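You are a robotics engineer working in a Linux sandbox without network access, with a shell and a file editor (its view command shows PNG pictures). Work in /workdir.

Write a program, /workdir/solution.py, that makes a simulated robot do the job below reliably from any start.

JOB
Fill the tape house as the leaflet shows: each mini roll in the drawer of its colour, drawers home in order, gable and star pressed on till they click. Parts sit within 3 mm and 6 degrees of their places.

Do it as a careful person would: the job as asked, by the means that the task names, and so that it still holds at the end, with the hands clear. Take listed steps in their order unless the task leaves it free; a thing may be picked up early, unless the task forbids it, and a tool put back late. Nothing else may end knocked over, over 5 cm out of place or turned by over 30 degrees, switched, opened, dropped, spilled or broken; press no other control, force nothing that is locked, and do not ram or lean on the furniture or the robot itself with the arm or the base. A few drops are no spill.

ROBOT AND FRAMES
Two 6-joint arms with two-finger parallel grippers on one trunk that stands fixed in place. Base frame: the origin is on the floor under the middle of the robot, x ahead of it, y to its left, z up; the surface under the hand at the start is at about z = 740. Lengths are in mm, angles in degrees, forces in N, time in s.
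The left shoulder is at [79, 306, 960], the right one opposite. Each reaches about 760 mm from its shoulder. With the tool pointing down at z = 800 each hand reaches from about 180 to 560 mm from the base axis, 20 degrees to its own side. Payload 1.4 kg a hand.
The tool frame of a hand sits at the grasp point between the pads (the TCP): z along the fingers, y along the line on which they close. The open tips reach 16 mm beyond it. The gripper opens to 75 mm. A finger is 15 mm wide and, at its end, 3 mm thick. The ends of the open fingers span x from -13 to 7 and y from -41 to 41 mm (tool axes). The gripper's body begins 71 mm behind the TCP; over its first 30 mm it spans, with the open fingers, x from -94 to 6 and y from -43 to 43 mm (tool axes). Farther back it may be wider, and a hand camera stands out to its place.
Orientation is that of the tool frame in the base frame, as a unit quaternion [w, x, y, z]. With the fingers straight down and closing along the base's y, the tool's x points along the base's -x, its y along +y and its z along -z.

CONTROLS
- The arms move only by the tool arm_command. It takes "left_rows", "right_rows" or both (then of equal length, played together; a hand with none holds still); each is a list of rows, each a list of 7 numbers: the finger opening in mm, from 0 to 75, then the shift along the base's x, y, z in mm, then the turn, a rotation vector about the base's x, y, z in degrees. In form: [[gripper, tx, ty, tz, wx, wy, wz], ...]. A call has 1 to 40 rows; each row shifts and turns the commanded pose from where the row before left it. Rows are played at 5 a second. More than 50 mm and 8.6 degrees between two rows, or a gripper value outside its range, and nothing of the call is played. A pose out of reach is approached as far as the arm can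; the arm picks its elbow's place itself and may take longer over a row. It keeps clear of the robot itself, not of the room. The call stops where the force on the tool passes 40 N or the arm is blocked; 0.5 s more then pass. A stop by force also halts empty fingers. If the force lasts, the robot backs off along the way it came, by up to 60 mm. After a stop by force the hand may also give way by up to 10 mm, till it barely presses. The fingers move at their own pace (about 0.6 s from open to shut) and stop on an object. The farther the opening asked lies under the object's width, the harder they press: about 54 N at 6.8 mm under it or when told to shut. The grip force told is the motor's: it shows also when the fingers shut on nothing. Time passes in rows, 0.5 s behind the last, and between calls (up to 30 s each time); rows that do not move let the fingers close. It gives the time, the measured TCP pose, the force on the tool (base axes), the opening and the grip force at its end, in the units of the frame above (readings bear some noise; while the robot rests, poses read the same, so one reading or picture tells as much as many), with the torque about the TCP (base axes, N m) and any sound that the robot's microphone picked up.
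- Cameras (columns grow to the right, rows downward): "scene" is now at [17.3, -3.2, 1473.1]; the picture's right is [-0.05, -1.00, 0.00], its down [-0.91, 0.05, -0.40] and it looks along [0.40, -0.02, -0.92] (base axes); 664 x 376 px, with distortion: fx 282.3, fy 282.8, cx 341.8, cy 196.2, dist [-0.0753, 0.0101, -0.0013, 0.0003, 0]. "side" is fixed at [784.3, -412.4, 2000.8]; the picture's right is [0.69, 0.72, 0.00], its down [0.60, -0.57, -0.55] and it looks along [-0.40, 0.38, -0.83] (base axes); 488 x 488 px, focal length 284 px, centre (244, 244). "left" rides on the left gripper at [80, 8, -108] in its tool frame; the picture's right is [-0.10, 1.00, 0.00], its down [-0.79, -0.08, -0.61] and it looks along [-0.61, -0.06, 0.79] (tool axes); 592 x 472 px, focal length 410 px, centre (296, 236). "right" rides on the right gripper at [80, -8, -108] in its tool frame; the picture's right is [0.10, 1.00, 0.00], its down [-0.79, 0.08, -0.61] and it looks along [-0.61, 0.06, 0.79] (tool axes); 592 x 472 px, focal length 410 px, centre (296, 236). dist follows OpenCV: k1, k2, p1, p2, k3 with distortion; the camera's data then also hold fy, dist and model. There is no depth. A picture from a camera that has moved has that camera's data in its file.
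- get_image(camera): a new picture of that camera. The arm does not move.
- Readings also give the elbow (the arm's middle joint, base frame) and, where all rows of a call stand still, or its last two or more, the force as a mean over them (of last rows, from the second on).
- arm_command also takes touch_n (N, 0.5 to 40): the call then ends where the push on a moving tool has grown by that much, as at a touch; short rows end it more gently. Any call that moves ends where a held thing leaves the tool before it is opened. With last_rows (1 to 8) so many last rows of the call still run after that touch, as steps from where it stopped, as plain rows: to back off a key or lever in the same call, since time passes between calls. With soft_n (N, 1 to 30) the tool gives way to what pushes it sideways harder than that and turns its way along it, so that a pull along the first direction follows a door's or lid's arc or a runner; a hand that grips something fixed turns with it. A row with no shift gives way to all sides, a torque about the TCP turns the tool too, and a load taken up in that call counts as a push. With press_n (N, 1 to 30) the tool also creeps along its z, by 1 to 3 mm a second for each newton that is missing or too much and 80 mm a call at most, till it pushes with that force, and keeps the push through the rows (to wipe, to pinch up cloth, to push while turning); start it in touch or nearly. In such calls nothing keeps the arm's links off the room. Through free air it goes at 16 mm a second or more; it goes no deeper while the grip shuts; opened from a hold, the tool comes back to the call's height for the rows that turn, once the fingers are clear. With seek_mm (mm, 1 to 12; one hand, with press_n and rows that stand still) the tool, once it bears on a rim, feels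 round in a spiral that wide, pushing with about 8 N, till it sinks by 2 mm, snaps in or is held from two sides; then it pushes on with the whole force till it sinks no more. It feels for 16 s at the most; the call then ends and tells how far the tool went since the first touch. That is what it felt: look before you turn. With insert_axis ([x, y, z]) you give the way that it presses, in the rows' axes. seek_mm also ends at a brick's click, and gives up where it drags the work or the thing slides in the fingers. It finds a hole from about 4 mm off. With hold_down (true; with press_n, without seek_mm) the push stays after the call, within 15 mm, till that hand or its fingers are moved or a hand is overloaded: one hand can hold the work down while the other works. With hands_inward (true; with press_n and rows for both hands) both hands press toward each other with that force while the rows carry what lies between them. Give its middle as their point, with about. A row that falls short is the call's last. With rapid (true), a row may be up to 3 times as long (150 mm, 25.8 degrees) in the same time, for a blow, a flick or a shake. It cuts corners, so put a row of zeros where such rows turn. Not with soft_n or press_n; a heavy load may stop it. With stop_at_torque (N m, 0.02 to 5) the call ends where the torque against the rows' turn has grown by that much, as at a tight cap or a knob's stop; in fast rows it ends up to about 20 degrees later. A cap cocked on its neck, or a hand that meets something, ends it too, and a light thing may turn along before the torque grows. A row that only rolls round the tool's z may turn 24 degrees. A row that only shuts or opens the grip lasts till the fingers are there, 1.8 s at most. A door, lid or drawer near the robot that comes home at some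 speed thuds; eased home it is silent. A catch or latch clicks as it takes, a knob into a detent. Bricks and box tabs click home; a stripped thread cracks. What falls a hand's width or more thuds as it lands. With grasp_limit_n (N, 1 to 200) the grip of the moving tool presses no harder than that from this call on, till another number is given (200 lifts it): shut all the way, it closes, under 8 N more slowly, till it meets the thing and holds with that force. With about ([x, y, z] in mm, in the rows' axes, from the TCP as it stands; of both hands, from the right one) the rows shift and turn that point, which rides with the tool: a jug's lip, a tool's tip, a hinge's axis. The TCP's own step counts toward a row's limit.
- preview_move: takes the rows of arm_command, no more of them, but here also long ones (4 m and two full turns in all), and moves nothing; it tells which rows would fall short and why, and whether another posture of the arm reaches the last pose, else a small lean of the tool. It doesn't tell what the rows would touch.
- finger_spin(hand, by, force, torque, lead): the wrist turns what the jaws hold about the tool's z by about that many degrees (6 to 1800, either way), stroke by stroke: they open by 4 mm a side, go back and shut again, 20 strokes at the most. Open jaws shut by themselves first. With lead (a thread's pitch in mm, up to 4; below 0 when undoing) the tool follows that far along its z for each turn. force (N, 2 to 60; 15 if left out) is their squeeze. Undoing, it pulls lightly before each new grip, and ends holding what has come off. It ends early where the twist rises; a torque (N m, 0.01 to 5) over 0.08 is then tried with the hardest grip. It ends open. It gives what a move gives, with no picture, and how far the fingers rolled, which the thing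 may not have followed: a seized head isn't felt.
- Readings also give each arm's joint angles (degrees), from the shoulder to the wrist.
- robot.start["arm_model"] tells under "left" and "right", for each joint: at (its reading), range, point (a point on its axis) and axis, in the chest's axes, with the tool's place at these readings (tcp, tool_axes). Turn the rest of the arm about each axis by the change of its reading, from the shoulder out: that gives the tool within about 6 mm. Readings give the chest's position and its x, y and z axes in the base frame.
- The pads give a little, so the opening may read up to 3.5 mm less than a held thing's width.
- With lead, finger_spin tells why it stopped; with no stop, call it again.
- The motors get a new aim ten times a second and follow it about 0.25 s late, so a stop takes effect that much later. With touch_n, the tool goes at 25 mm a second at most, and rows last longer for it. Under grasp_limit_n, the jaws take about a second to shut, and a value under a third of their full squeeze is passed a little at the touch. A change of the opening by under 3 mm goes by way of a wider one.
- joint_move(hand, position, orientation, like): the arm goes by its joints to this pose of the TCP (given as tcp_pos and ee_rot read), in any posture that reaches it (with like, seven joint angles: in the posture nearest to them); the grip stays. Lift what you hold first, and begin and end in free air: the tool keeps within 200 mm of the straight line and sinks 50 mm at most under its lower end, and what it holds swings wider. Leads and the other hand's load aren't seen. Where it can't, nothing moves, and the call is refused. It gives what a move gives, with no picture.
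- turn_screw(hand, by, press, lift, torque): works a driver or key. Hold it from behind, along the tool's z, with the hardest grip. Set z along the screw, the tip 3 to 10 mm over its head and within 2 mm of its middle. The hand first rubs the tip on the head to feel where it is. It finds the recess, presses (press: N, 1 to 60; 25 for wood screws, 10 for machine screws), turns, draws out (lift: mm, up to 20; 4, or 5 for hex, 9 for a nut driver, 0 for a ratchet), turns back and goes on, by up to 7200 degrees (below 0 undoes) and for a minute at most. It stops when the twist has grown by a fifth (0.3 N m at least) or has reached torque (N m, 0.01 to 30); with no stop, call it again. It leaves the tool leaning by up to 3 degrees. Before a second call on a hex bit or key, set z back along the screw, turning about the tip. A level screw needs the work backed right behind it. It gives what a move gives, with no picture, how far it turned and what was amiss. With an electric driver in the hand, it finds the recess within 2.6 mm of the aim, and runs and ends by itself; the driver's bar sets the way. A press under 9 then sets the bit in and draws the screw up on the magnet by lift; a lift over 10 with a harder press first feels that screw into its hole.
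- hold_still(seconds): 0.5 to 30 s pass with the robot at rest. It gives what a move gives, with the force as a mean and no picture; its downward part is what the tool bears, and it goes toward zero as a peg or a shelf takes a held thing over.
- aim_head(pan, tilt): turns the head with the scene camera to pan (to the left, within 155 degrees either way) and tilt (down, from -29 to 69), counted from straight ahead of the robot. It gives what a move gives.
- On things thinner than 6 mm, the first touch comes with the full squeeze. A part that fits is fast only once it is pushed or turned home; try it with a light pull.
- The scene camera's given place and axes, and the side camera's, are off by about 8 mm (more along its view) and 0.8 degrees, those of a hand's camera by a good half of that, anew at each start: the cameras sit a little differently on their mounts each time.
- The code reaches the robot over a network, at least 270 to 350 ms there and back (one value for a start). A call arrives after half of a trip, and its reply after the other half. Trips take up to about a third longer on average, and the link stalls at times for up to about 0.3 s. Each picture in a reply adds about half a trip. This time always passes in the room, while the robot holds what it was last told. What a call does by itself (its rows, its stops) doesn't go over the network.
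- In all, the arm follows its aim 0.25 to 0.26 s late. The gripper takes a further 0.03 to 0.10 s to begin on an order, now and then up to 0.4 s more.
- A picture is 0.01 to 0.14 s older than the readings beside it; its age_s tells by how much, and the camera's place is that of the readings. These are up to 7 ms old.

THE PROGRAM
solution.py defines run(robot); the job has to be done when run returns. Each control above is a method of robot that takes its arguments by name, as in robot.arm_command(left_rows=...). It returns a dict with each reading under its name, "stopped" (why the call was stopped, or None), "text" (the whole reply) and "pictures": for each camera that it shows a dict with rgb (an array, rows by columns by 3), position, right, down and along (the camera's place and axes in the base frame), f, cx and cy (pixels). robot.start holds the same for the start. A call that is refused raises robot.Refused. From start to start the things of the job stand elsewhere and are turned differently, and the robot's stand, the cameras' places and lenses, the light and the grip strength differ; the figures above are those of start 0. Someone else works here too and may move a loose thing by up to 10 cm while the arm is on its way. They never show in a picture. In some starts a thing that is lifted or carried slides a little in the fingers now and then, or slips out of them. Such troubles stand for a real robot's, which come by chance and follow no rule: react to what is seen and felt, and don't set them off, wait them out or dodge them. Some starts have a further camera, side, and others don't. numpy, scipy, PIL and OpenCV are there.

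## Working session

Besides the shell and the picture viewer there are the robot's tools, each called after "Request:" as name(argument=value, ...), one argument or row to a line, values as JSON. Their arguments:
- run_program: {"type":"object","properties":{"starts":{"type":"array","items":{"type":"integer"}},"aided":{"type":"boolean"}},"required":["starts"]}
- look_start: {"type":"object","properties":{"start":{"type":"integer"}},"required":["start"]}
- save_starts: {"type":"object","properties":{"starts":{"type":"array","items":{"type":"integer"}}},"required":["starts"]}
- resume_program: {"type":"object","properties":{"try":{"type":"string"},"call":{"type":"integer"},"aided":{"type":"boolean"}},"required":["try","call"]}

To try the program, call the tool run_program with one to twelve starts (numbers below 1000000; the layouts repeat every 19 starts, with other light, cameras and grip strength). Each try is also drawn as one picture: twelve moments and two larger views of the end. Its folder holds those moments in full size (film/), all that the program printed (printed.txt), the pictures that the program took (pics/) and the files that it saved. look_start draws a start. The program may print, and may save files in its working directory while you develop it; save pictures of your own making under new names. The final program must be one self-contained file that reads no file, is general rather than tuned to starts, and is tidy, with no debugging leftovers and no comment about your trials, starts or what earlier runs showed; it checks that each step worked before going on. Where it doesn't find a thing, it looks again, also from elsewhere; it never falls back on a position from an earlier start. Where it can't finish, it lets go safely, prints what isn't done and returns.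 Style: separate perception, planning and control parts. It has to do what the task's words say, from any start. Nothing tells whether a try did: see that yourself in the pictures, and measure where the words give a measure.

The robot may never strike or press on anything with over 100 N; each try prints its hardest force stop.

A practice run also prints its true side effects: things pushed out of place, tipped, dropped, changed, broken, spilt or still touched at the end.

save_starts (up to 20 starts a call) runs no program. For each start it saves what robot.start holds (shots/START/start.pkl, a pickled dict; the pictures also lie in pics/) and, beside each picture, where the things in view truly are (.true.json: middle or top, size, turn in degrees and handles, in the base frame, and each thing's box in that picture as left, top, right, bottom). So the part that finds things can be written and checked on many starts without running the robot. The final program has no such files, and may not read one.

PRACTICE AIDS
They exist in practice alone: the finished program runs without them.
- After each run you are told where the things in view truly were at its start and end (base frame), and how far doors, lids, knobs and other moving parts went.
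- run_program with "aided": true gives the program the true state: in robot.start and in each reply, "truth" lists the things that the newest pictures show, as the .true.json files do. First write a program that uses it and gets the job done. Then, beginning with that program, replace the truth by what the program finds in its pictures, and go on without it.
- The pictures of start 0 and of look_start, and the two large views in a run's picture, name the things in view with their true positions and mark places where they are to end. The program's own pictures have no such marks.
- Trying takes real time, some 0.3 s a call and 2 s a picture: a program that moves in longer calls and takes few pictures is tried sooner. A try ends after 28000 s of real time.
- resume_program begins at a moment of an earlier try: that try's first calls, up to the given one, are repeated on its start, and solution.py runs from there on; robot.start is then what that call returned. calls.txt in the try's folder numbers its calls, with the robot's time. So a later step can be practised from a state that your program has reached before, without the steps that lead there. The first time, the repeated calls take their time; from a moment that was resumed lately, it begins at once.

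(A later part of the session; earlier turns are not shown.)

```bash
cd /workdir/dev; cat src/40_vision.py | sed -n 1,215p
```

```text
# =============================================================================
# Perception: edges in a hand camera's picture, matched with the shapes
# =============================================================================

def edge_grain(slope_x, slope_y):
    """How clearly edges run in which direction, as vectors at twice their normals' angle."""
    xx, yy, xy = (np.einsum("ijk,ijk->ij", a, b)
                  for a, b in ((slope_x, slope_x), (slope_y, slope_y), (slope_x, slope_y)))
    strength = xx + yy + CLEAR_EDGE ** 2
    return np.dstack([(xx - yy) / strength, 2 * xy / strength])


def blurred(image, width):
    return cv2.GaussianBlur(image, (0, 0), width)


def doubled(normals):
    return np.c_[normals[:, 0] ** 2 - normals[:, 1] ** 2, 2 * normals[:, 0] * normals[:, 1]]


def slopes(image):
    return cv2.Scharr(image, -1, 1, 0, scale=1 / 32), cv2.Scharr(image, -1, 0, 1, scale=1 / 32)


CLEAR_EDGE = 0.03
EDGE_NOISE = 1.2
TONE_MIX = np.array([[0.4, 0.45, 0.15], [1.0, -1.0, 0.0], [-0.5, -0.5, 1.0]], np.float32)


def camera_of(data):
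    return pose(data["position"], np.array([data["right"], data["down"], data["along"]]).T)


class Picture:
    """A hand camera's picture. Poses given to it are in the camera's frame."""

    def __init__(self, data):
        self.rgb = np.ascontiguousarray(data["rgb"])
        self.focal = data["f"]
        self.centre = np.array([data["cx"], data["cy"]]) - 0.5
        self.size = np.array(self.rgb.shape[1::-1])
        self.tone = cv2.transform(cv2.log(blurred(self.rgb.astype(np.float32), 0.7) + 20), TONE_MIX)
        self.slopes = slopes(self.tone)

    def grains(self):
        """The edge grain, blurred much and little."""
        grain = edge_grain(*self.slopes)
        return blurred(grain, 2.0), blurred(grain, 0.6)

    def pixels(self, points):
        return points[..., :2] / np.maximum(points[..., 2:], 1.0) * self.focal + self.centre

    def at(self, image, pixels):
        return cv2.remap(image, pixels[None].astype(np.float32), None, cv2.INTER_LINEAR)[0]

    def sees(self, points, screens):
        """Which points lie in the picture, behind none of the screens (shapes with poses)."""
        pixels = self.pixels(points)
        seen = (points[:, 2] > 20) & (pixels > 3).all(axis=1) & (pixels < self.size - 4).all(axis=1)
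        for shape, place in screens:
            centre = carry(place, shape.solids.centre)
            share = (points @ centre / (points ** 2).sum(axis=1)).clip(0, 1)
            near = seen & (np.linalg.norm(points * share[:, None] - centre, axis=1) < shape.solids.radius)
            if near.any():
                back = inverse(place)
                seen[near] = ~shape.solids.hides(carry(back, points[near]), back[:3, 3])
        return seen

    def lines(self, points, directions):
        """For edge points: their pixels, their normals, and how much of their length shows."""
        pixels = self.pixels(points)
        along = self.pixels(points + 0.1 * directions) - pixels
        length = np.linalg.norm(along, axis=1) + 1e-9
        return pixels, np.c_[-along[:, 1], along[:, 0]] / length[:, None], 10 * length * points[:, 2] / self.focal

    def edge_offsets(self, pixels, normals, reach):
        """The way along each normal to the likeliest edge, and that edge's clarity from 0 to 1."""
        steps = np.linspace(-reach - 1, reach + 1, 4 * math.ceil(reach) + 5)
        spots = (pixels[:, None] + steps[:, None] * normals[:, None]).astype(np.float32)
        slope_x, slope_y = (cv2.remap(s, spots, None, cv2.INTER_CUBIC) for s in self.slopes)
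        nx, ny = normals.T[:, :, None, None].astype(np.float32)
        across = np.sqrt(((slope_x * nx + slope_y * ny) ** 2).sum(axis=2))
        along = np.sqrt(((slope_y * nx - slope_x * ny) ** 2).sum(axis=2))[:, 1:-1]
        middle = across[:, 1:-1]
        peak = (middle >= across[:, :-2]) & (middle > across[:, 2:]) & (middle > 1.5 * along)
        clarity = peak * middle ** 2 / (middle ** 2 + (0.7 * CLEAR_EDGE) ** 2)
        rows = np.arange(len(pixels))
        best = (clarity * np.exp(-0.5 * (steps[1:-1] / (0.6 * reach)) ** 2)).argmax(axis=1)
        before, top, after = (across[rows, best + k] for k in range(3))
        refinement = ((after - before) / np.maximum(2 * top - before - after, 1e-9)).clip(-1, 1)
        return steps[best + 1] + refinement * (steps[1] - steps[0]) / 2, clarity[rows, best]

    def contrast(self, channel, high, low, hidden):
        """For each row of point pairs, how plainly a channel is higher at the one than at the other."""
        values, clear = [], True
        for points in (high, low):
            pixels = self.pixels(points).astype(np.float32)
            values.append(cv2.remap(channel, pixels, None, cv2.INTER_LINEAR))
            clear &= (cv2.remap(1 - hidden, pixels, None, cv2.INTER_NEAREST) > 0) & (points[..., 2] > 50)
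        return (clear * (((values[0] - values[1]) / 0.25).clip(0, 1) - 0.4)).sum(axis=1)

    def silhouettes(self, screens, grow):
        mask = np.zeros(self.rgb.shape[:2], np.uint8)
        for shape, place in screens:
            for corners in shape.bulk.corners:
                points = carry(place, corners)
                if (points[:, 2] > 5).all():
                    cv2.fillConvexPoly(mask, cv2.convexHull(self.pixels(points).astype(np.int32)), 1)
        return cv2.dilate(mask, np.ones((2 * grow + 1,) * 2, np.uint8))


class Sighting:
    """A shape fitted to a picture's edges, starting from a guess with a 6 x 6 spread.

    Support is the share of its edges that were found; balance is the same for its worst direction.
    """

    def __init__(self, picture, shape, guess, spread, screens):
        self.picture, self.shape, self.screens = picture, shape, screens
        self.guess = self.pose = guess
        self.spread = spread + 1e-6 * np.eye(6)
        self.information, self.pull = np.zeros((6, 6)), np.zeros(6)
        self.weights = np.zeros(0)
        self.support = self.evidence = self.balance = 0.0
        self.distance = np.linalg.norm(carry(guess, shape.solids.centre))
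        self.coarseness = max(1.0, 0.4 * picture.focal / self.distance)
        self.find_shown()
        if len(self.shown) >= 16:
            self.search()
            self.refine()

    def project(self, chosen):
        points = carry(self.pose, self.shape.points[chosen])
        return points, *self.picture.lines(points, self.shape.directions[chosen] @ self.pose[:3, :3].T)

    def find_shown(self):
        """Notes which edge points show, and what share they are of those that face the camera."""
        points, _, _, length = self.project(slice(None))
        facing = (length > 0.25) & ~self.shape.solids.hides(self.shape.points, inverse(self.pose)[:3, 3])
        self.shown = np.flatnonzero(facing)[self.picture.sees(points[facing], self.screens)]
        self.share = len(self.shown) / max(1, facing.sum())

    def rates(self, chosen, points, normals):
        """Pixels along each normal for a unit step of the shape in its own frame."""
        slope = np.c_[normals, -(normals * points[:, :2]).sum(axis=1) / points[:, 2]]
        slope = slope * self.picture.focal / points[:, 2:] @ self.pose[:3, :3]
        return np.c_[slope, np.radians(np.cross(self.shape.points[chosen], slope))]

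    def search(self):
        """Tries poses all over the spread, where that is wider than an edge's reach."""
        chosen = self.shown[::max(1, len(self.shown) // 90)]
        points, pixels, normals, _ = self.project(chosen)
        root = np.linalg.cholesky(self.spread)
        moves = np.stack([self.rates(chosen, points, np.tile(axis, (len(chosen), 1))) @ root for axis in np.eye(2)], 1)
        width = np.sqrt((moves ** 2).sum(axis=(1, 2)).mean())
        if width < 1.2:
            return
        dice = np.random.default_rng(0)
        tries = np.vstack([np.zeros(6), 1.3 * dice.normal(size=(int(min(4000, 150 + 40 * width ** 2)), 6))])
        moves, pixels, wanted = (np.float32(a) for a in (moves.reshape(-1, 6).T, pixels, doubled(normals).ravel()))
        coarse, fine = self.picture.grains
        for grain, scatter in ((coarse, 0.5), (coarse, 0.3), (fine, 0.2), (fine, 0.1), (fine, 0.0)):
            spots = pixels + (np.float32(tries) @ moves).reshape(len(tries), -1, 2)
            fits = cv2.remap(grain, spots, None, cv2.INTER_LINEAR).reshape(len(tries), -1) @ wanted / len(chosen)
            best = tries[np.argsort(0.002 * (tries ** 2).sum(axis=1) - fits)[:12]]
            tries = np.vstack([best, np.repeat(best, 20, axis=0) + scatter * dice.normal(size=(240, 6))])
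        self.pose = self.pose @ from_step(root @ best[0])

    def refine(self):
        stiffness = np.linalg.inv(self.spread)
        coarseness = self.coarseness
        for reach in (3.5, 3.0, 2.5, 2.0, 2.0):
            if reach in (3.5, 2.5):
                self.find_shown()
                if len(self.shown) < 16:
                    self.support = self.evidence = 0.0
                    return
            points, pixels, normals, _ = self.project(self.shown)
            offsets, clarity = self.picture.edge_offsets(pixels, normals, reach * coarseness)
            self.weights = clarity / (1 + (offsets / (0.5 * reach * coarseness)) ** 2) ** 2
            rates = self.rates(self.shown, points, normals) / coarseness
            self.information = rates.T @ (rates * self.weights[:, None])
            self.pull = rates.T @ (self.weights * offsets / coarseness)
            strayed = to_step(inverse(self.guess) @ self.pose)
            step = np.linalg.solve(self.information + stiffness, self.pull - stiffness @ strayed)
            self.pose = self.pose @ from_step(step)
            self.pull -= self.information @ step
        self.support, self.evidence = self.weights.mean(), self.weights.sum()
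        possible = rates[:, :2].T @ rates[:, :2] + 0.1 * np.eye(2)
        self.balance = np.linalg.eigvals(np.linalg.solve(possible, self.information[:2, :2])).real.min()

    def measurement(self, guess):
        """As a linear measurement of the step from a guess: its rates, its value and its noise."""
        values, vectors = np.linalg.eigh(self.information)
        roots, vectors = np.sqrt(values[values > 1e-3]), vectors[:, values > 1e-3].T
        rates = roots[:, None] * vectors
        value = rates @ to_step(inverse(guess) @ self.pose) + vectors @ self.pull / roots
        floor = np.repeat([0.15, 10.0 / self.shape.solids.radius], 3)
        return rates, value, EDGE_NOISE ** 2 * np.eye(len(roots)) + rates * floor ** 2 @ rates.T

    def knob_votes(self):
        """How well a drawer's knob shows on each of its four sides, from the present front on."""
        votes = np.zeros(4)
        knob = DRAWER.points[:, 0] < -25
        for k, place in enumerate(self.pose @ turn("z", 90.0 * np.arange(4))):
            points = carry(place, DRAWER.points[knob])
            pixels, normals, length = self.picture.lines(points, DRAWER.directions[knob] @ place[:3, :3].T)
            shown = self.picture.sees(points, [*self.screens, (DRAWER, place)]) & (length > 0.25)
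            if shown.sum() > 3:
                offsets, clarity = self.picture.edge_offsets(pixels[shown], normals[shown], 2 * self.coarseness)
                votes[k] = (clarity / (1 + (offsets / self.coarseness) ** 2) ** 2 - 0.25).sum()
        return votes

    def colour(self):
```

```bash
cd /workdir/dev; cat > k3.py <<'E'
# depth scan of the last drawer in its cubby
from replay import *
run=sys.argv[1];ns=[int(a) for a in sys.argv[2:]];import lib;ims=[]
def setup(G):
    ob=G['World'].observe
    def observe(s,arm,pic,wanted=()):
        v=ob(s,arm,pic,wanted)
        if G['R'].n in ns:
            h=s.of(G['HOUSE'])[0];H=h.sighting.pose
            for d in s.borne_by(h):
                out=[]
                for x in range(-8,4):
                    g=H@G['CUBBIES'][d.name]@G['shift'](x,0,.5);sg=G['Sighting'](pic,G['DRAWER'],g,np.diag([.3,.5,.2,.2,.2,.7])**2,v.screens(but=d));out.append('%2.0f'%(100*sg.support))
                print(G['R'].n,d.name,' '.join(out),'n',len(sg.shown),'eye',G['inverse'](H@G['CUBBIES'][d.name])[:3,3])
            ims.append(lib.draw(pic,[(G['DRAWER'],H@G['CUBBIES'][d.name]@G['shift'](0,0,.5))],4,(210,380,180,310),screens=v.screens(but=d)))
        return v
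    G['World'].observe=observe
G=replay(run,max(ns)+1,setup=setup,quiet=True);lib.tile(ims,2)
E
python3 k3.py ../runs/017_start0 168 171; python3 k3.py ../runs/017_start14 230 233 286 363
```

```text
168 red 43 44 44 45 53 59 64 65 53 51 47 48 n 52 eye [-200.8   -7.1   34.7]
171 red 40 42 45 55 60 65 69 58 58 54 53 48 n 53 eye [-200.7   -8.5   34.9]
230 red 36 40 40 37 48 52 57 62 65 63 57 51 n 49 eye [-202.8   10.7   38.5]
233 red 27 33 34 38 40 44 49 41 57 56 55 49 n 50 eye [-205.6   11.4   38.2]
286 white 47 48 52 55 54 56 55 58 53 56 59 61 n 53 eye [-202.1   12.5   39.1]
286 red 47 42 53 53 50 54 62 63 60 58 54 50 n 70 eye [-202.1  -41.1   39.1]
363 white 50 53 53 53 54 55 54 59 63 62 58 57 n 72 eye [-202.   -38.3   37.9]
363 red 52 47 47 46 50 53 59 62 63 60 57 55 n 66 eye [-202.   -91.9   37.9]
363 green 34 43 46 42 34 38 48 53 56 56 51 46 n 50 eye [-202.    15.4   37.9]
```

View /workdir/v/a.png

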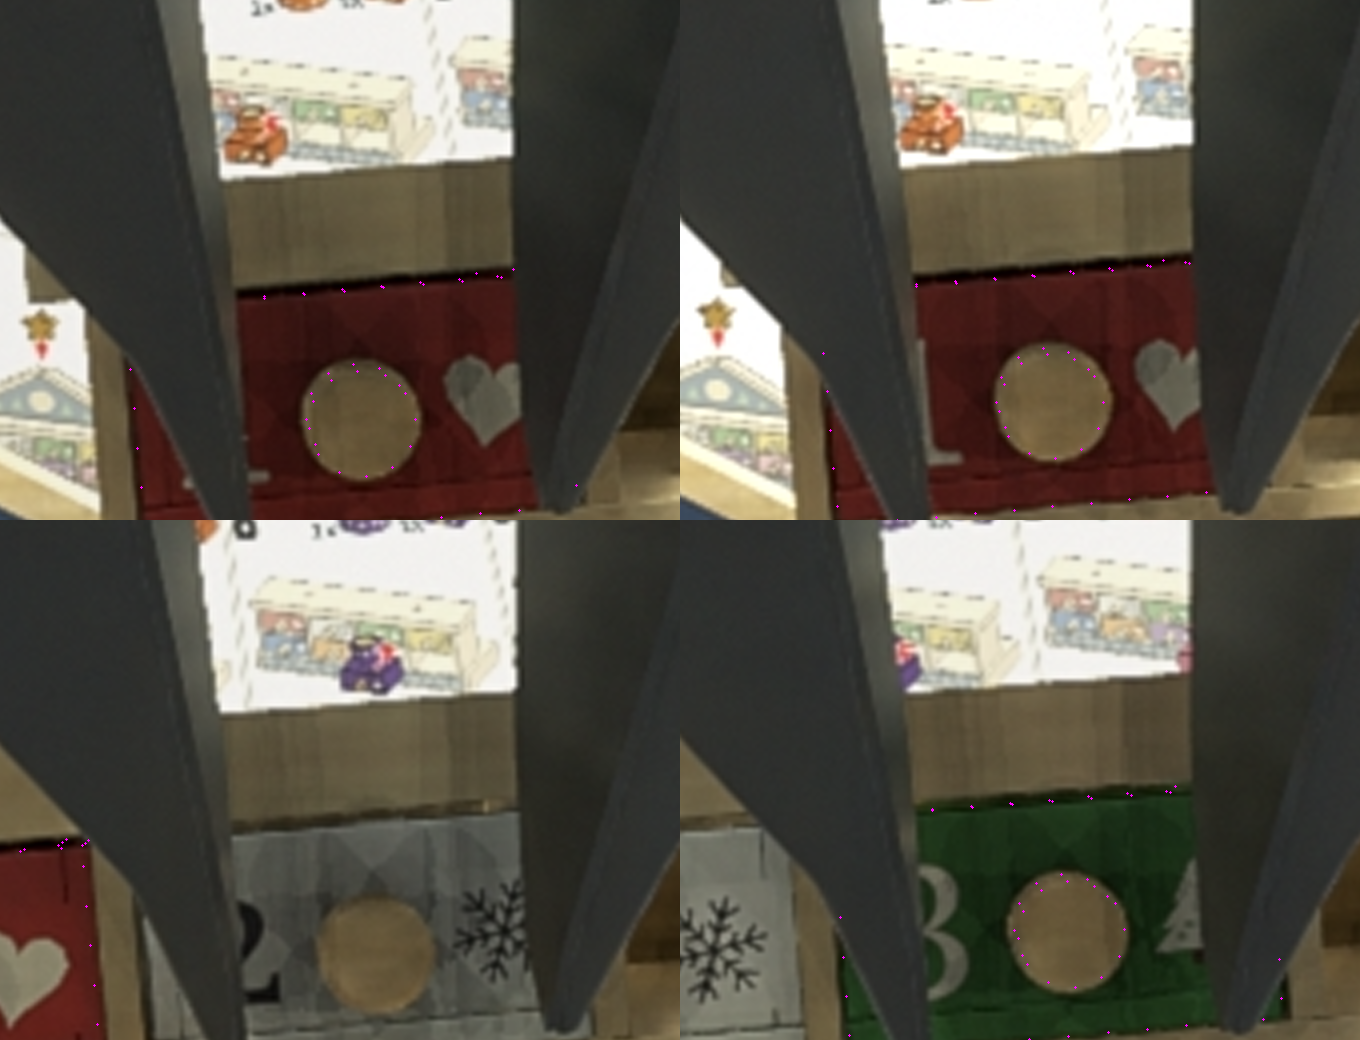

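```bash
cd /workdir/dev; ./e <<'E'
cut('64','# A drawer\'s way into its cubby','# The hollows','''CHECKING_SEAT = shift(-78.0, 0.0, 48.0) @ pointing(0, 12)
# Stages of a drawer's way into its cubby: depth, slant (1 is the full one), and room from the wall and the floor.
BEFORE_CUBBY, POISED, NOSED_IN = (-18.0, 1.0, 4.5), (-5.0, 1.0, 4.5), (5.5, 1.0, 4.5)
GLIDES = (((9.0, 0.85, -2.0), (16.0, 0.35, -1.0)), ((22.0, 0.1, 0.2), (30.0, 0.0, 0.9)))
''')
sub('66','''    tools = house.pose @ np.array([entering(cubby, side, *stage) for stage in ENTRY]) @ STOWING_GRASP.seat
    tools = np.vstack([tools, house.pose @ cubby @ shift(np.array([0.0, -45.0])) @ PUSHING_SEAT])
''','''    stages = np.array([entering(cubby, side, *stage) for stage in (BEFORE_CUBBY, *GLIDES[0], *GLIDES[1])])
    pushes = cubby @ shift(np.array([5.0, -45.0])) @ PUSHING_SEAT
    tools = house.pose @ np.vstack([stages @ STOWING_GRASP.seat, pushes])
''')
cut('75','def enter(',None,'''class Entry:
    """Leads a held drawer into its cubby: one corner first, then along the wall and the floor that it meets.

    The house slides at a light touch, so the drawer is not pushed on before it is seen to be in line.
    """

    def __init__(self, arm, house, side):
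        self.arm, self.house, self.side = arm, house, side
        self.drawer, self.cubby = arm.load, CUBBIES[arm.load.name]

    def tool(self, stage):
        return self.house.pose @ entering(self.cubby, self.side, *stage) @ inverse(self.drawer.place)

    def corner(self):
        """The leading corner's depth in the cubby, and its room from the wall and the floor."""
        x, y, z = carry(inverse(self.house.pose @ self.cubby) @ self.drawer.pose, (24, 24 * self.side, 0))
        return x + 24.3, (24.75 - self.side * y, z - 0.3)

    def feel(self, *stages):
        self.arm.straight(*map(self.tool, stages), speed=20.0, touching=stages[-1] != NOSED_IN)
        self.house.loosen(sliding(1.0, 0.5))
        watch(self.arm, self.house, self.drawer)
        return self.corner()

    def lodge(self):
        for room in (NOSED_IN[2], -2.5, -4.0, -5.5):
            depth, rooms = self.feel((*NOSED_IN[:2], room))
            if depth < 1.0 or min(rooms) < -1.2:
                return False
            if max(rooms) < 1.8:
                return True
        return False

    def run(self):
        arm, things = self.arm, [self.house, self.drawer]
        arm.travel(self.tool(BEFORE_CUBBY))
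        settle(arm, lambda: self.tool(BEFORE_CUBBY), things, 5.0)
        for _ in range(4):
            arm.straight(self.tool(POISED), speed=25.0)
            settle(arm, lambda: self.tool(POISED), things, 1.6)
            if self.lodge() and all(self.feel(*stages)[0] > stages[-1][0] - 6.0 for stages in GLIDES):
                seat = self.cubby @ shift(self.corner()[0] - 48.3, 0.0, 0.5)
                release(arm, 60.0)
                return self.drawer.put(self.house, seat, IN_CUBBY, IN_CUBBY)
            arm.straight(shift(-12.0 - self.corner()[0]) @ arm.pose, speed=25.0, touching=True)
            watch(arm, *things)
        raise Trouble(f"the {self.drawer} catches on the house")


IN_CUBBY = np.array([2.5, 0.5, 0.25, 0.2, 0.3, 1.0])


def sticking_out(drawer):
    return -(inverse(CUBBIES[drawer.name]) @ drawer.place)[0, 3]


def push_home(arm, house, drawer):
    """Pushes a drawer's front, to either side of its knob, till it is seen to be flush with the house."""
    cubby = CUBBIES[drawer.name]

    def tool(out):
        return house.pose @ cubby @ shift(-out) @ PUSHING_SEAT

    for past in (4.0, 6.0, 8.0):
        if misfit(arm.pose, tool(sticking_out(drawer))) > 40:
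            arm.travel(tool(sticking_out(drawer) + 26.0), grip=PUSHING_OPENING)
        else:
            arm.straight(tool(sticking_out(drawer) + 16.0), speed=50.0)
            arm.set_grip(PUSHING_OPENING)
        watch(arm, house)
        arm.straight(tool(sticking_out(drawer) + 4.0), tool(-past), speed=25.0, touching=True)
        drawer.put(house, cubby @ shift(z=0.5), IN_CUBBY, IN_CUBBY)
        house.loosen(sliding(1.5, 0.7))
        arm.straight(tool(20.0), house.pose @ cubby @ CHECKING_SEAT, speed=150.0)
        watch(arm, house, drawer)
        if sticking_out(drawer) < 1.8:
            return
    raise Trouble(f"the {drawer} does not go home")
''')
sub('85','            enter(arm, self.house, cubby, side)','            Entry(arm, self.house, side).run()')
sub('85','push_home(arm, self.house, drawer, cubby)','push_home(arm, self.house, drawer)')
sub('85','world, drawer, cubby = self.world, self.kit[DRAWER, colour], CUBBIES[colour]','world, drawer = self.world, self.kit[DRAWER, colour]')
sub('70','''        if slack(joints).min() < -6.0:
            raise NoWay("a pose is out of reach")
''','''        if slack(joints + (0, 0, 12, 0, 0, 0)).min() < -6.0:
            raise NoWay("a pose is out of reach")
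        joints = unstretched(joints)
''')
sub('70','self.move(self.angles + np.outer((0.5, 1.0, 1.0), step))','self.move(unstretched(self.angles + np.outer((0.5, 1.0, 1.0), step)))')
sub('30','''class ArmModel:''','''def unstretched(joints, least=21.0):
    """Rows of joint angles with the elbow kept from going straight, which shortens the arm by next to nothing."""
    bent = joints + np.outer((least - joints[:, 2].clip(13.8)).clip(0), (0, -0.49, 0, -0.51, 0, 0))
    bent[:, 2] = bent[:, 2].clip(least)
    return bent


class ArmModel:''')
E
sed -i "s/'enter',/'Entry.run',/" e9.py e11.py e12.py; sed -i "s/cnt('enter')/cnt('run')/" mock.py
cat >> rec.py <<'E'
_feel=Entry.feel
def feel(s,*st):
    r=_feel(s,*st);note('   feel',st[-1],'-> %.1f'%r[0],np.array(r[1]));return r
Entry.feel=feel
E
python3 - <<'E'
s=open('mock.py').read()
s=s.replace("    cl=G['clasp']","    g.Entry.lodge=lambda s:s.feel(g.NOSED_IN)\n    cl=G['clasp']");open('mock.py','w').write(s)
E
python3 mock.py e9.py 11 18; sh mk.sh e9.py
```

```text
L11/0 cpu29 carry11 slide1 stow8 !!0  []
L18/0 cpu8 carry4 slide1 stow1 !!3 TROUBLE MOCK limit [ 49.8  73.4  20.1  77.8 100.3  52.1] 
```

```bash
cd /workdir/dev; ./e <<'E'
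sub('64','CHECKING_SEAT = shift(-78.0, 0.0, 48.0) @ pointing(0, 12)','CHECKING_SEATS = {side: shift(-78.0, 20.0 * side, 48.0) @ pointing(-20.0 * side, 20.0) for side in (1, -1)}')
sub('66','STOWING_GRASP.seat, pushes])','STOWING_GRASP.seat, pushes, [cubby @ CHECKING_SEATS[arm.chain.side]]])')
sub('75','cubby @ CHECKING_SEAT,','cubby @ CHECKING_SEATS[arm.chain.side],')
E
python3 mock.py e9.py 0 14 16 18; sh mk.sh e9.py
```

```text
L0/0 cpu33 carry12 slide2 stow8 !!0  []
L14/0 cpu26 carry14 slide1 stow8 !!0  []
L16/0 cpu29 carry15 slide1 stow8 !!0  []
L18/0 cpu18 carry9 slide1 stow8 !!0  []
```

Request:
run_program(
  starts=[0,11,14,18],
  aided=true,
)

```text
start 0: the program ran to its end; ended at 553 s after 360 calls; force stops 0; side effects: house drawer red is still touched; picture: runs/018_start0/film.png
truly, at the start (base frame, mm): plywood house middle [416.0, -197.0, 787.0], turned -172.0 degrees; little drawer middle [561.0, -436.0, 753.0], turned 163.0 degrees; mini roll middle [573.0, 64.0, 747.0], turned -144.0 degrees; little drawer middle [443.0, -83.0, 753.0], turned 162.0 degrees; mini roll middle [592.0, -512.0, 747.0], turned -65.0 degrees; little drawer middle [550.0, -354.0, 753.0], turned -2.0 degrees; mini roll middle [357.0, -62.0, 747.0], turned -58.0 degrees; little drawer middle [479.0, 152.0, 753.0], turned -55.0 degrees; mini roll middle [359.0, 8.0, 747.0], turned -136.0 degrees; little drawer middle [377.0, -381.0, 753.0], turned 93.0 degrees; mini roll middle [668.0, -73.0, 747.0], turned -14.0 degrees; little drawer middle [404.0, 308.0, 753.0], turned 84.0 degrees; mini roll middle [553.0, 388.0, 747.0], turned -67.0 degrees; little drawer middle [677.0, 403.0, 753.0], turned 53.0 degrees; mini roll middle [318.0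, -548.0, 747.0], turned -20.0 degrees; little drawer middle [461.0, -329.0, 753.0], turned -165.0 degrees
truly, at the end (base frame, mm): plywood house middle [476.0, 12.0, 787.0], turned -92.0 degrees; little drawer middle [390.0, 100.0, 802.0], turned -102.0 degrees; mini roll middle [394.0, 98.0, 802.0], turned 169.0 degrees; little drawer middle [286.0, -335.0, 753.0], turned -1.0 degrees; mini roll middle [592.0, -512.0, 747.0], turned -65.0 degrees; little drawer middle [550.0, -354.0, 753.0], turned -2.0 degrees; mini roll middle [364.0, -181.0, 747.0], turned -65.0 degrees; little drawer middle [435.0, 217.0, 753.0], turned -91.0 degrees; mini roll middle [288.0, -180.0, 747.0], turned -135.0 degrees; little drawer middle [377.0, -381.0, 753.0], turned 93.0 degrees; mini roll middle [668.0, -73.0, 747.0], turned -14.0 degrees; little drawer middle [404.0, 308.0, 753.0], turned 84.0 degrees; mini roll middle [553.0, 388.0, 747.0], turned -67.0 degrees; little drawer middle [677.0, 403.0, 753.0], turned 53.0 degrees; mini roll middle [318.0, -548.0, 747.0], turned -20.0 degrees; little drawer middle [461.0, -329.0, 753.0], turned -165.0 degrees
<run_path>.Trouble: the red drawer catches on the house
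calls 360 t 552.6 cpu 54

start 11: the program ran to its end; ended at 555 s after 365 calls; force stops 0; side effects: house drawer red is still touched; picture: runs/018_start11/film.png
truly, at the start (base frame, mm): plywood house middle [559.0, -91.0, 787.0], turned -87.0 degrees; little drawer middle [391.0, -140.0, 753.0], turned -32.0 degrees; mini roll middle [519.0, 196.0, 747.0], turned -155.0 degrees; little drawer middle [444.0, 396.0, 753.0], turned 90.0 degrees; mini roll middle [468.0, -208.0, 747.0], turned -169.0 degrees; little drawer middle [389.0, -621.0, 753.0], turned -48.0 degrees; mini roll middle [665.0, 41.0, 747.0], turned -139.0 degrees; little drawer middle [394.0, 200.0, 753.0], turned 20.0 degrees; mini roll middle [377.0, 12.0, 747.0], turned -136.0 degrees; little drawer middle [677.0, -416.0, 753.0], turned 94.0 degrees; mini roll middle [318.0, -225.0, 747.0], turned -164.0 degrees; little drawer middle [668.0, -143.0, 753.0], turned 14.0 degrees; mini roll middle [455.0, 67.0, 747.0], turned -19.0 degrees; little drawer middle [557.0, 419.0, 753.0], turned 86.0 degrees; mini roll middle [279.0, -430.0, 747.0], turned -165.0 degrees; little drawer middle [548.0, -416.0, 753.0], turned -126.0 degrees
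truly, at the end (base frame, mm): plywood house middle [492.0, 15.0, 787.0], turned -92.0 degrees; little drawer middle [406.0, 103.0, 801.0], turned -102.0 degrees; mini roll middle [415.0, 101.0, 802.0], turned 172.0 degrees; little drawer middle [444.0, 396.0, 753.0], turned 90.0 degrees; mini roll middle [468.0, -208.0, 747.0], turned -169.0 degrees; little drawer middle [389.0, -621.0, 753.0], turned -48.0 degrees; mini roll middle [578.0, 244.0, 747.0], turned -140.0 degrees; little drawer middle [394.0, 200.0, 753.0], turned 20.0 degrees; mini roll middle [273.0, -178.0, 747.0], turned -136.0 degrees; little drawer middle [677.0, -416.0, 753.0], turned 94.0 degrees; mini roll middle [318.0, -225.0, 747.0], turned -164.0 degrees; little drawer middle [668.0, -143.0, 753.0], turned 14.0 degrees; mini roll middle [476.0, 243.0, 747.0], turned -20.0 degrees; little drawer middle [557.0, 419.0, 753.0], turned 86.0 degrees; mini roll middle [279.0, -430.0, 747.0], turned -165.0 degrees; little drawer middle [548.0, -416.0, 753.0], turned -126.0 degrees
<run_path>.Trouble: the red drawer catches on the house
calls 365 t 554.2 cpu 61

start 14: the program ran to its end; ended at 458 s after 269 calls; force stops 0; side effects: none; picture: runs/018_start14/film.png
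truly, at the start (base frame, mm): plywood house middle [538.0, -48.0, 787.0], turned -90.0 degrees; little drawer middle [420.0, -110.0, 753.0], turned 36.0 degrees; mini roll middle [551.0, 116.0, 747.0], turned 116.0 degrees; little drawer middle [499.0, 252.0, 753.0], turned -78.0 degrees; mini roll middle [245.0, -240.0, 747.0], turned 53.0 degrees; little drawer middle [551.0, -453.0, 753.0], turned 159.0 degrees; mini roll middle [656.0, -17.0, 747.0], turned -56.0 degrees; little drawer middle [413.0, 86.0, 753.0], turned 75.0 degrees; mini roll middle [423.0, -19.0, 747.0], turned 145.0 degrees; little drawer middle [462.0, -216.0, 753.0], turned -84.0 degrees; mini roll middle [714.0, -331.0, 747.0], turned -100.0 degrees; little drawer middle [599.0, 468.0, 753.0], turned -110.0 degrees; mini roll middle [443.0, 183.0, 747.0], turned 4.0 degrees; little drawer middle [296.0, 175.0, 753.0], turned -14.0 degrees; mini roll middle [382.0, -489.0, 747.0], turned 134.0 degrees; little drawer middle [570.0, -233.0, 753.0], turned 2.0 degrees
truly, at the end (base frame, mm): plywood house middle [508.0, 16.0, 787.0], turned -93.0 degrees; little drawer middle [488.0, 97.0, 808.0], turned -93.0 degrees; little drawer middle [499.0, 252.0, 753.0], turned -78.0 degrees; mini roll middle [245.0, -240.0, 747.0], turned 53.0 degrees; little drawer middle [551.0, -453.0, 753.0], turned 159.0 degrees; mini roll middle [656.0, -17.0, 747.0], turned -56.0 degrees; little drawer middle [304.0, 277.0, 753.0], turned -90.0 degrees; mini roll middle [365.0, -172.0, 747.0], turned 145.0 degrees; little drawer middle [462.0, -216.0, 753.0], turned -84.0 degrees; mini roll middle [714.0, -331.0, 747.0], turned -100.0 degrees; little drawer middle [599.0, 468.0, 753.0], turned -110.0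 degrees; mini roll middle [434.0, 203.0, 747.0], turned 5.0 degrees; little drawer middle [380.0, 353.0, 753.0], turned -89.0 degrees; mini roll middle [382.0, -489.0, 747.0], turned 134.0 degrees; little drawer middle [570.0, -233.0, 753.0], turned 2.0 degrees; mini roll middle [631.0, -159.0, 747.0], turned 137.0 degrees
<run_path>.Trouble: the red drawer does not show where it should
calls 269 t 457.0 cpu 50

start 18: the program ran to its end; ended at 1269 s after 772 calls; force stops 0; side effects: none; picture: runs/018_start18/film.png
truly, at the start (base frame, mm): plywood house middle [546.0, -79.0, 787.0], turned -68.0 degrees; little drawer middle [401.0, 46.0, 753.0], turned 149.0 degrees; mini roll middle [573.0, 430.0, 747.0], turned 134.0 degrees; little drawer middle [372.0, 138.0, 753.0], turned 3.0 degrees; mini roll middle [405.0, -410.0, 747.0], turned 107.0 degrees; little drawer middle [650.0, -511.0, 753.0], turned 8.0 degrees; mini roll middle [325.0, -12.0, 747.0], turned -33.0 degrees; little drawer middle [561.0, 326.0, 753.0], turned 175.0 degrees; mini roll middle [611.0, 90.0, 747.0], turned 36.0 degrees; little drawer middle [326.0, -363.0, 753.0], turned -56.0 degrees; mini roll middle [506.0, -418.0, 747.0], turned 30.0 degrees; little drawer middle [490.0, 110.0, 753.0], turned 72.0 degrees; mini roll middle [499.0, 441.0, 747.0], turned -126.0 degrees; little drawer middle [284.0, 253.0, 753.0], turned 172.0 degrees; mini roll middle [430.0, -242.0, 747.0], turned -122.0 degrees; little drawer middle [671.0, -378.0, 753.0], turned 149.0 degrees
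truly, at the end (base frame, mm): plywood house middle [511.0, 24.0, 787.0], turned -93.0 degrees; little drawer middle [489.0, 104.0, 808.0], turned -93.0 degrees; mini roll middle [494.0, 103.0, 807.0], turned 73.0 degrees; little drawer middle [487.0, 51.0, 808.0], turned -93.0 degrees; mini roll middle [492.0, 51.0, 807.0], turned 164.0 degrees; little drawer middle [485.0, -2.0, 808.0], turned -93.0 degrees; mini roll middle [488.0, 0.0, 807.0], turned -79.0 degrees; little drawer middle [482.0, -54.0, 808.0], turned -93.0 degrees; little drawer middle [487.0, 51.0, 777.0], turned -93.0 degrees; mini roll middle [492.0, 51.0, 775.0], turned 172.0 degrees; little drawer middle [485.0, -2.0, 777.0], turned -93.0 degrees; little drawer middle [483.0, -55.0, 777.0], turned -93.0 degrees; gable middle [720.0, 272.0, 786.0], turned -63.0 degrees; star middle [655.0, -270.0, 782.0], turned -80.0 degrees; star block middle [655.0, -270.0, 749.0], turned -80.0 degrees; leaflet middle [812.0, -110.0, 873.0], turned -91.0 degrees
calls 772 t 1268.1 cpu 106
```

```bash
cd /workdir/runs; for d in 018*; do echo $d; grep '!!\|feel\|Entry\|run ' $d/notes.txt | cut -c1-120; done | head -150
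```

```text
018_start0
[151 267]    feel (5.5, 1.0, 4.5) -> 4.1 [7.4 3.7]
[153 269]    feel (5.5, 1.0, -2.5) -> 4.9 [1.7 2.1]
[155 272]    feel (5.5, 1.0, -4.0) -> 5.0 [1.7 2. ]
[157 274]    feel (5.5, 1.0, -5.5) -> 5.1 [1.8 2.2]
[165 284]    feel (5.5, 1.0, 4.5) -> 5.1 [7.9 2.1]
[167 287]    feel (5.5, 1.0, -2.5) -> 6.1 [1.9 2.2]
[169 289]    feel (5.5, 1.0, -4.0) -> 6.2 [2.  2.3]
[171 292]    feel (5.5, 1.0, -5.5) -> 6.3 [1.9 2.4]
[177 299]    feel (5.5, 1.0, 4.5) -> 5.1 [6.3 2.9]
[179 302]    feel (5.5, 1.0, -2.5) -> 5.2 [1.7 1.9]
[181 305]    feel (5.5, 1.0, -4.0) -> 5.2 [1.7 2. ]
[183 307]    feel (5.5, 1.0, -5.5) -> 5.3 [1.8 2. ]
[191 317]    feel (5.5, 1.0, 4.5) -> 4.4 [8.4 2. ]
[193 320]    feel (5.5, 1.0, -2.5) -> 5.5 [1.7 2.1]
[195 322]    feel (5.5, 1.0, -4.0) -> 5.5 [1.7 2.1]
[197 325]    feel (5.5, 1.0, -5.5) -> 5.7 [1.6 2.2]
[199 327] !! the red drawer catches on the house
[223 365]    feel (5.5, 1.0, 4.5) -> 3.4 [4.3 4.4]
[225 367]    feel (5.5, 1.0, -2.5) -> 5.1 [2.4 2. ]
[227 370]    feel (5.5, 1.0, -4.0) -> 5.8 [2.8 2.3]
[229 372]    feel (5.5, 1.0, -5.5) -> 7.8 [2.7 2.5]
[239 385]    feel (5.5, 1.0, 4.5) -> 4.6 [3.4 5. ]
[241 387]    feel (5.5, 1.0, -2.5) -> 5.7 [2.4 2.2]
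[243 390]    feel (5.5, 1.0, -4.0) -> 6.8 [2.6 2.5]
[245 392]    feel (5.5, 1.0, -5.5) -> 7.4 [2.5 2.6]
[255 405]    feel (5.5, 1.0, 4.5) -> 5.0 [4.7 4.3]
[257 408]    feel (5.5, 1.0, -2.5) -> 6.4 [3.6 2.2]
[259 410]    feel (5.5, 1.0, -4.0) -> 6.8 [3.3 2.4]
[261 412]    feel (5.5, 1.0, -5.5) -> 7.7 [2.9 2.7]
[273 428]    feel (5.5, 1.0, 4.5) -> 4.5 [4.7 3.6]
[275 431]    feel (5.5, 1.0, -2.5) -> 6.9 [1.8 2.1]
[277 433]    feel (5.5, 1.0, -4.0) -> 7.0 [1.9 2.2]
[279 436]    feel (5.5, 1.0, -5.5) -> 7.4 [2.1 2.4]
[281 439] !! the red drawer catches on the house
[312 490]    feel (5.5, 1.0, 4.5) -> 4.4 [4.2 4.4]
[314 493]    feel (5.5, 1.0, -2.5) -> 6.2 [2.2 2.3]
[316 495]    feel (5.5, 1.0, -4.0) -> 6.6 [2.  2.5]
[318 497]    feel (5.5, 1.0, -5.5) -> 6.9 [1.9 2.6]
[326 508]    feel (5.5, 1.0, 4.5) -> 3.7 [5.4 3.6]
[328 511]    feel (5.5, 1.0, -2.5) -> 5.7 [4.8 2.3]
[330 513]    feel (5.5, 1.0, -4.0) -> 7.0 [4.  2.8]
[332 516]    feel (5.5, 1.0, -5.5) -> 8.3 [2.7 3. ]
[340 526]    feel (5.5, 1.0, 4.5) -> 4.7 [5.2 4. ]
[342 529]    feel (5.5, 1.0, -2.5) -> 6.0 [3.7 2.3]
[344 532]    feel (5.5, 1.0, -4.0) -> 7.3 [2.8 2.7]
[346 534]    feel (5.5, 1.0, -5.5) -> 8.6 [2.7 2.8]
[352 542]    feel (5.5, 1.0, 4.5) -> 4.8 [5.8 4.6]
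[354 545]    feel (5.5, 1.0, -2.5) -> 6.8 [3.3 2.4]
[356 547]    feel (5.5, 1.0, -4.0) -> 7.4 [3.  2.6]
[358 550]    feel (5.5, 1.0, -5.5) -> 9.2 [2.1 3. ]
[360 553] !! the red drawer catches on the house
    Entry(arm, self.house, side).run()
018_start11
[187 318]    feel (5.5, 1.0, 4.5) -> 0.4 [4.3 2.2]
[193 325]    feel (5.5, 1.0, 4.5) -> -0.2 [4.  0.4]
[201 334]    feel (5.5, 1.0, 4.5) -> 4.4 [5.  3.5]
[203 336]    feel (5.5, 1.0, -2.5) -> 5.3 [3.8 2.4]
[205 339]    feel (5.5, 1.0, -4.0) -> 5.8 [3.7 1.9]
[207 341]    feel (5.5, 1.0, -5.5) -> 6.5 [3.3 2.2]
[213 349]    feel (5.5, 1.0, 4.5) -> 4.4 [5.8 4. ]
[215 351]    feel (5.5, 1.0, -2.5) -> 6.4 [4.6 2.1]
[217 354]    feel (5.5, 1.0, -4.0) -> 6.6 [4.4 2.2]
[219 356]    feel (5.5, 1.0, -5.5) -> 6.9 [4.  2.3]
[221 359] !! the red drawer catches on the house
[242 388]    feel (5.5, 1.0, 4.5) -> 3.8 [5.6 3.1]
[244 390]    feel (5.5, 1.0, -2.5) -> 5.2 [5.4 1.6]
[246 392]    feel (5.5, 1.0, -4.0) -> 6.5 [3.8 2.1]
[248 395]    feel (5.5, 1.0, -5.5) -> 6.9 [3.5 2. ]
[256 405]    feel (5.5, 1.0, 4.5) -> 2.3 [4.5 1.8]
[258 408]    feel (5.5, 1.0, -2.5) -> 5.6 [4.  1.5]
[260 410]    feel (5.5, 1.0, -4.0) -> 5.5 [3.8 1.6]
[262 412]    feel (5.5, 1.0, -5.5) -> 7.0 [3.1 1.9]
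[268 420]    feel (5.5, 1.0, 4.5) -> 4.6 [6.8 4.3]
[270 423]    feel (5.5, 1.0, -2.5) -> 6.7 [3.1 2. ]
[272 425]    feel (5.5, 1.0, -4.0) -> 7.4 [2.9 2. ]
[274 428]    feel (5.5, 1.0, -5.5) -> 7.2 [2.5 2.2]
[282 438]    feel (5.5, 1.0, 4.5) -> 2.5 [5.2 4.6]
[284 441]    feel (5.5, 1.0, -2.5) -> 6.4 [2.5 1.5]
[286 443]    feel (5.5, 1.0, -4.0) -> 5.9 [2.2 1.7]
[288 445]    feel (5.5, 1.0, -5.5) -> 5.9 [1.9 1.9]
[290 448] !! the red drawer catches on the house
[319 495]    feel (5.5, 1.0, 4.5) -> 4.9 [5.8 4. ]
[321 498]    feel (5.5, 1.0, -2.5) -> 6.3 [4.4 1.8]
[323 500]    feel (5.5, 1.0, -4.0) -> 6.6 [3.7 2.1]
[325 503]    feel (5.5, 1.0, -5.5) -> 7.0 [3.5 2.1]
[331 511]    feel (5.5, 1.0, 4.5) -> 5.0 [7.1 4.3]
[333 514]    feel (5.5, 1.0, -2.5) -> 6.4 [5.8 2.2]
[335 516]    feel (5.5, 1.0, -4.0) -> 8.5 [2.8 2.6]
[337 518]    feel (5.5, 1.0, -5.5) -> 8.8 [2.6 2.6]
[345 529]    feel (5.5, 1.0, 4.5) -> 3.6 [6.1 5.4]
[347 532]    feel (5.5, 1.0, -2.5) -> 6.3 [3.8 1.6]
[349 534]    feel (5.5, 1.0, -4.0) -> 6.5 [3.5 1.7]
[351 536]    feel (5.5, 1.0, -5.5) -> 7.0 [3.2 2. ]
[357 544]    feel (5.5, 1.0, 4.5) -> 5.3 [5.1 4.9]
[359 547]    feel (5.5, 1.0, -2.5) -> 6.5 [2.8 1.8]
[361 549]    feel (5.5, 1.0, -4.0) -> 7.1 [2.5 1.9]
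[363 551]    feel (5.5, 1.0, -5.5) -> 7.7 [2.7 2. ]
[365 554] !! the red drawer catches on the house
    Entry(arm, self.house, side).run()
018_start14
[171 305] !! the house has moved
[180 318] !! the house does not show where it should
[215 377]    feel (5.5, 1.0, 4.5) -> 4.7 [3.8 5.5]
[217 379]    feel (5.5, 1.0, -2.5) -> 6.2 [1.5 2.2]
[219 382]    feel (5.5, 1.0, -4.0) -> 6.5 [1.7 2.3]
[221 384]    feel (5.5, 1.0, -5.5) -> 7.1 [2.  2.4]
[227 392]    feel (5.5, 1.0, 4.5) -> 5.6 [4.8 4.6]
[229 394]    feel (5.5, 1.0, -2.5) -> 5.8 [2.5 1.9]
[231 397]    feel (5.5, 1.0, -4.0) -> 6.1 [2.2 2. ]
[233 399]    feel (5.5, 1.0, -5.5) -> 6.8 [2.  2.2]
[239 407]    feel (5.5, 1.0, 4.5) -> 5.1 [5.  4.8]
[241 410]    feel (5.5, 1.0, -2.5) -> 4.5 [2.2 1.6]
[243 412]    feel (5.5, 1.0, -4.0) -> 5.2 [2.3 1.5]
[245 414]    feel (5.5, 1.0, -5.5) -> 7.1 [2.2 1.8]
[255 426]    feel (5.5, 1.0, 4.5) -> 4.1 [4.9 4.8]
[257 429]    feel (5.5, 1.0, -2.5) -> 5.7 [1.3 1.4]
[259 437]    feel (16.0, 0.35, -1.0) -> 14.9 [1.5 1.3]
[261 442]    feel (30.0, 0.0, 0.9) -> 29.4 [0.3 0.8]
[269 457] !! the red drawer does not show where it should
018_start18
[125 209]    feel (5.5, 1.0, 4.5) -> 3.7 [7.9 2.4]
[127 212]    feel (5.5, 1.0, -2.5) -> 6.0 [2.9 2. ]
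[129 214]    feel (5.5, 1.0, -4.0) -> 6.2 [2.  2.1]
[131 216]    feel (5.5, 1.0, -5.5) -> 6.3 [1.7 2.2]
[143 230]    feel (5.5, 1.0, 4.5) -> 4.3 [6.8 3. ]
[145 233]    feel (5.5, 1.0, -2.5) -> 5.7 [1.5 1.4]
[147 238]    feel (16.0, 0.35, -1.0) -> 10.5 [1.2 1.5]
[149 242]    feel (30.0, 0.0, 0.9) -> 30.2 [1.4 0.3]
[157 257] !! the red drawer does not show where it should
[216 349]    feel (5.5, 1.0, 4.5) -> 4.1 [5.9 5.5]
[218 352]    feel (5.5, 1.0, -2.5) -> 6.0 [1.2 2. ]
[220 354]    feel (5.5, 1.0, -4.0) -> 6.0 [1.4 2. ]
[222 356]    feel (5.5, 1.0, -5.5) -> 6.0 [1.6 2.2]
[228 364]    feel (5.5, 1.0, 4.5) -> 4.4 [5.2 5.1]
[230 366]    feel (5.5, 1.0, -2.5) -> 5.7 [1.  1.8]
[232 371]    feel (16.0, 0.35, -1.0) -> 11.6 [1.1 1.5]
[234 375]    feel (30.0, 0.0, 0.9) -> 28.5 [0.4 0.2]
[287 466]    feel (5.5, 1.0, 4.5) -> 5.6 [3.9 7.1]
[289 469]    feel (5.5, 1.0, -2.5) -> 6.4 [0.9 1.3]
[291 474]    feel (16.0, 0.35, -1.0) -> 11.2 [1.  1.2]
[293 478]    feel (30.0, 0.0, 0.9) -> 28.9 [ 1.  -0.2]
[307 504] !! the yellow roll does not show where it should
[350 578]    feel (5.5, 1.0, 4.5) -> 3.1 [5.6 4. ]
[352 580]    feel (5.5, 1.0, -2.5) -> 4.7 [3.6 2. ]
[354 582]    feel (5.5, 1.0, -4.0) -> 5.8 [4.4 1.7]
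[356 585]    feel (5.5, 1.0, -5.5) -> 6.4 [4.4 2. ]
[364 596]    feel (5.5, 1.0, 4.5) -> 4.5 [3.3 2.8]
[366 598]    feel (5.5, 1.0, -2.5) -> 6.0 [1.5 1.7]
[368 606]    feel (16.0, 0.35, -1.0) -> 13.7 [0.7 1.2]
```

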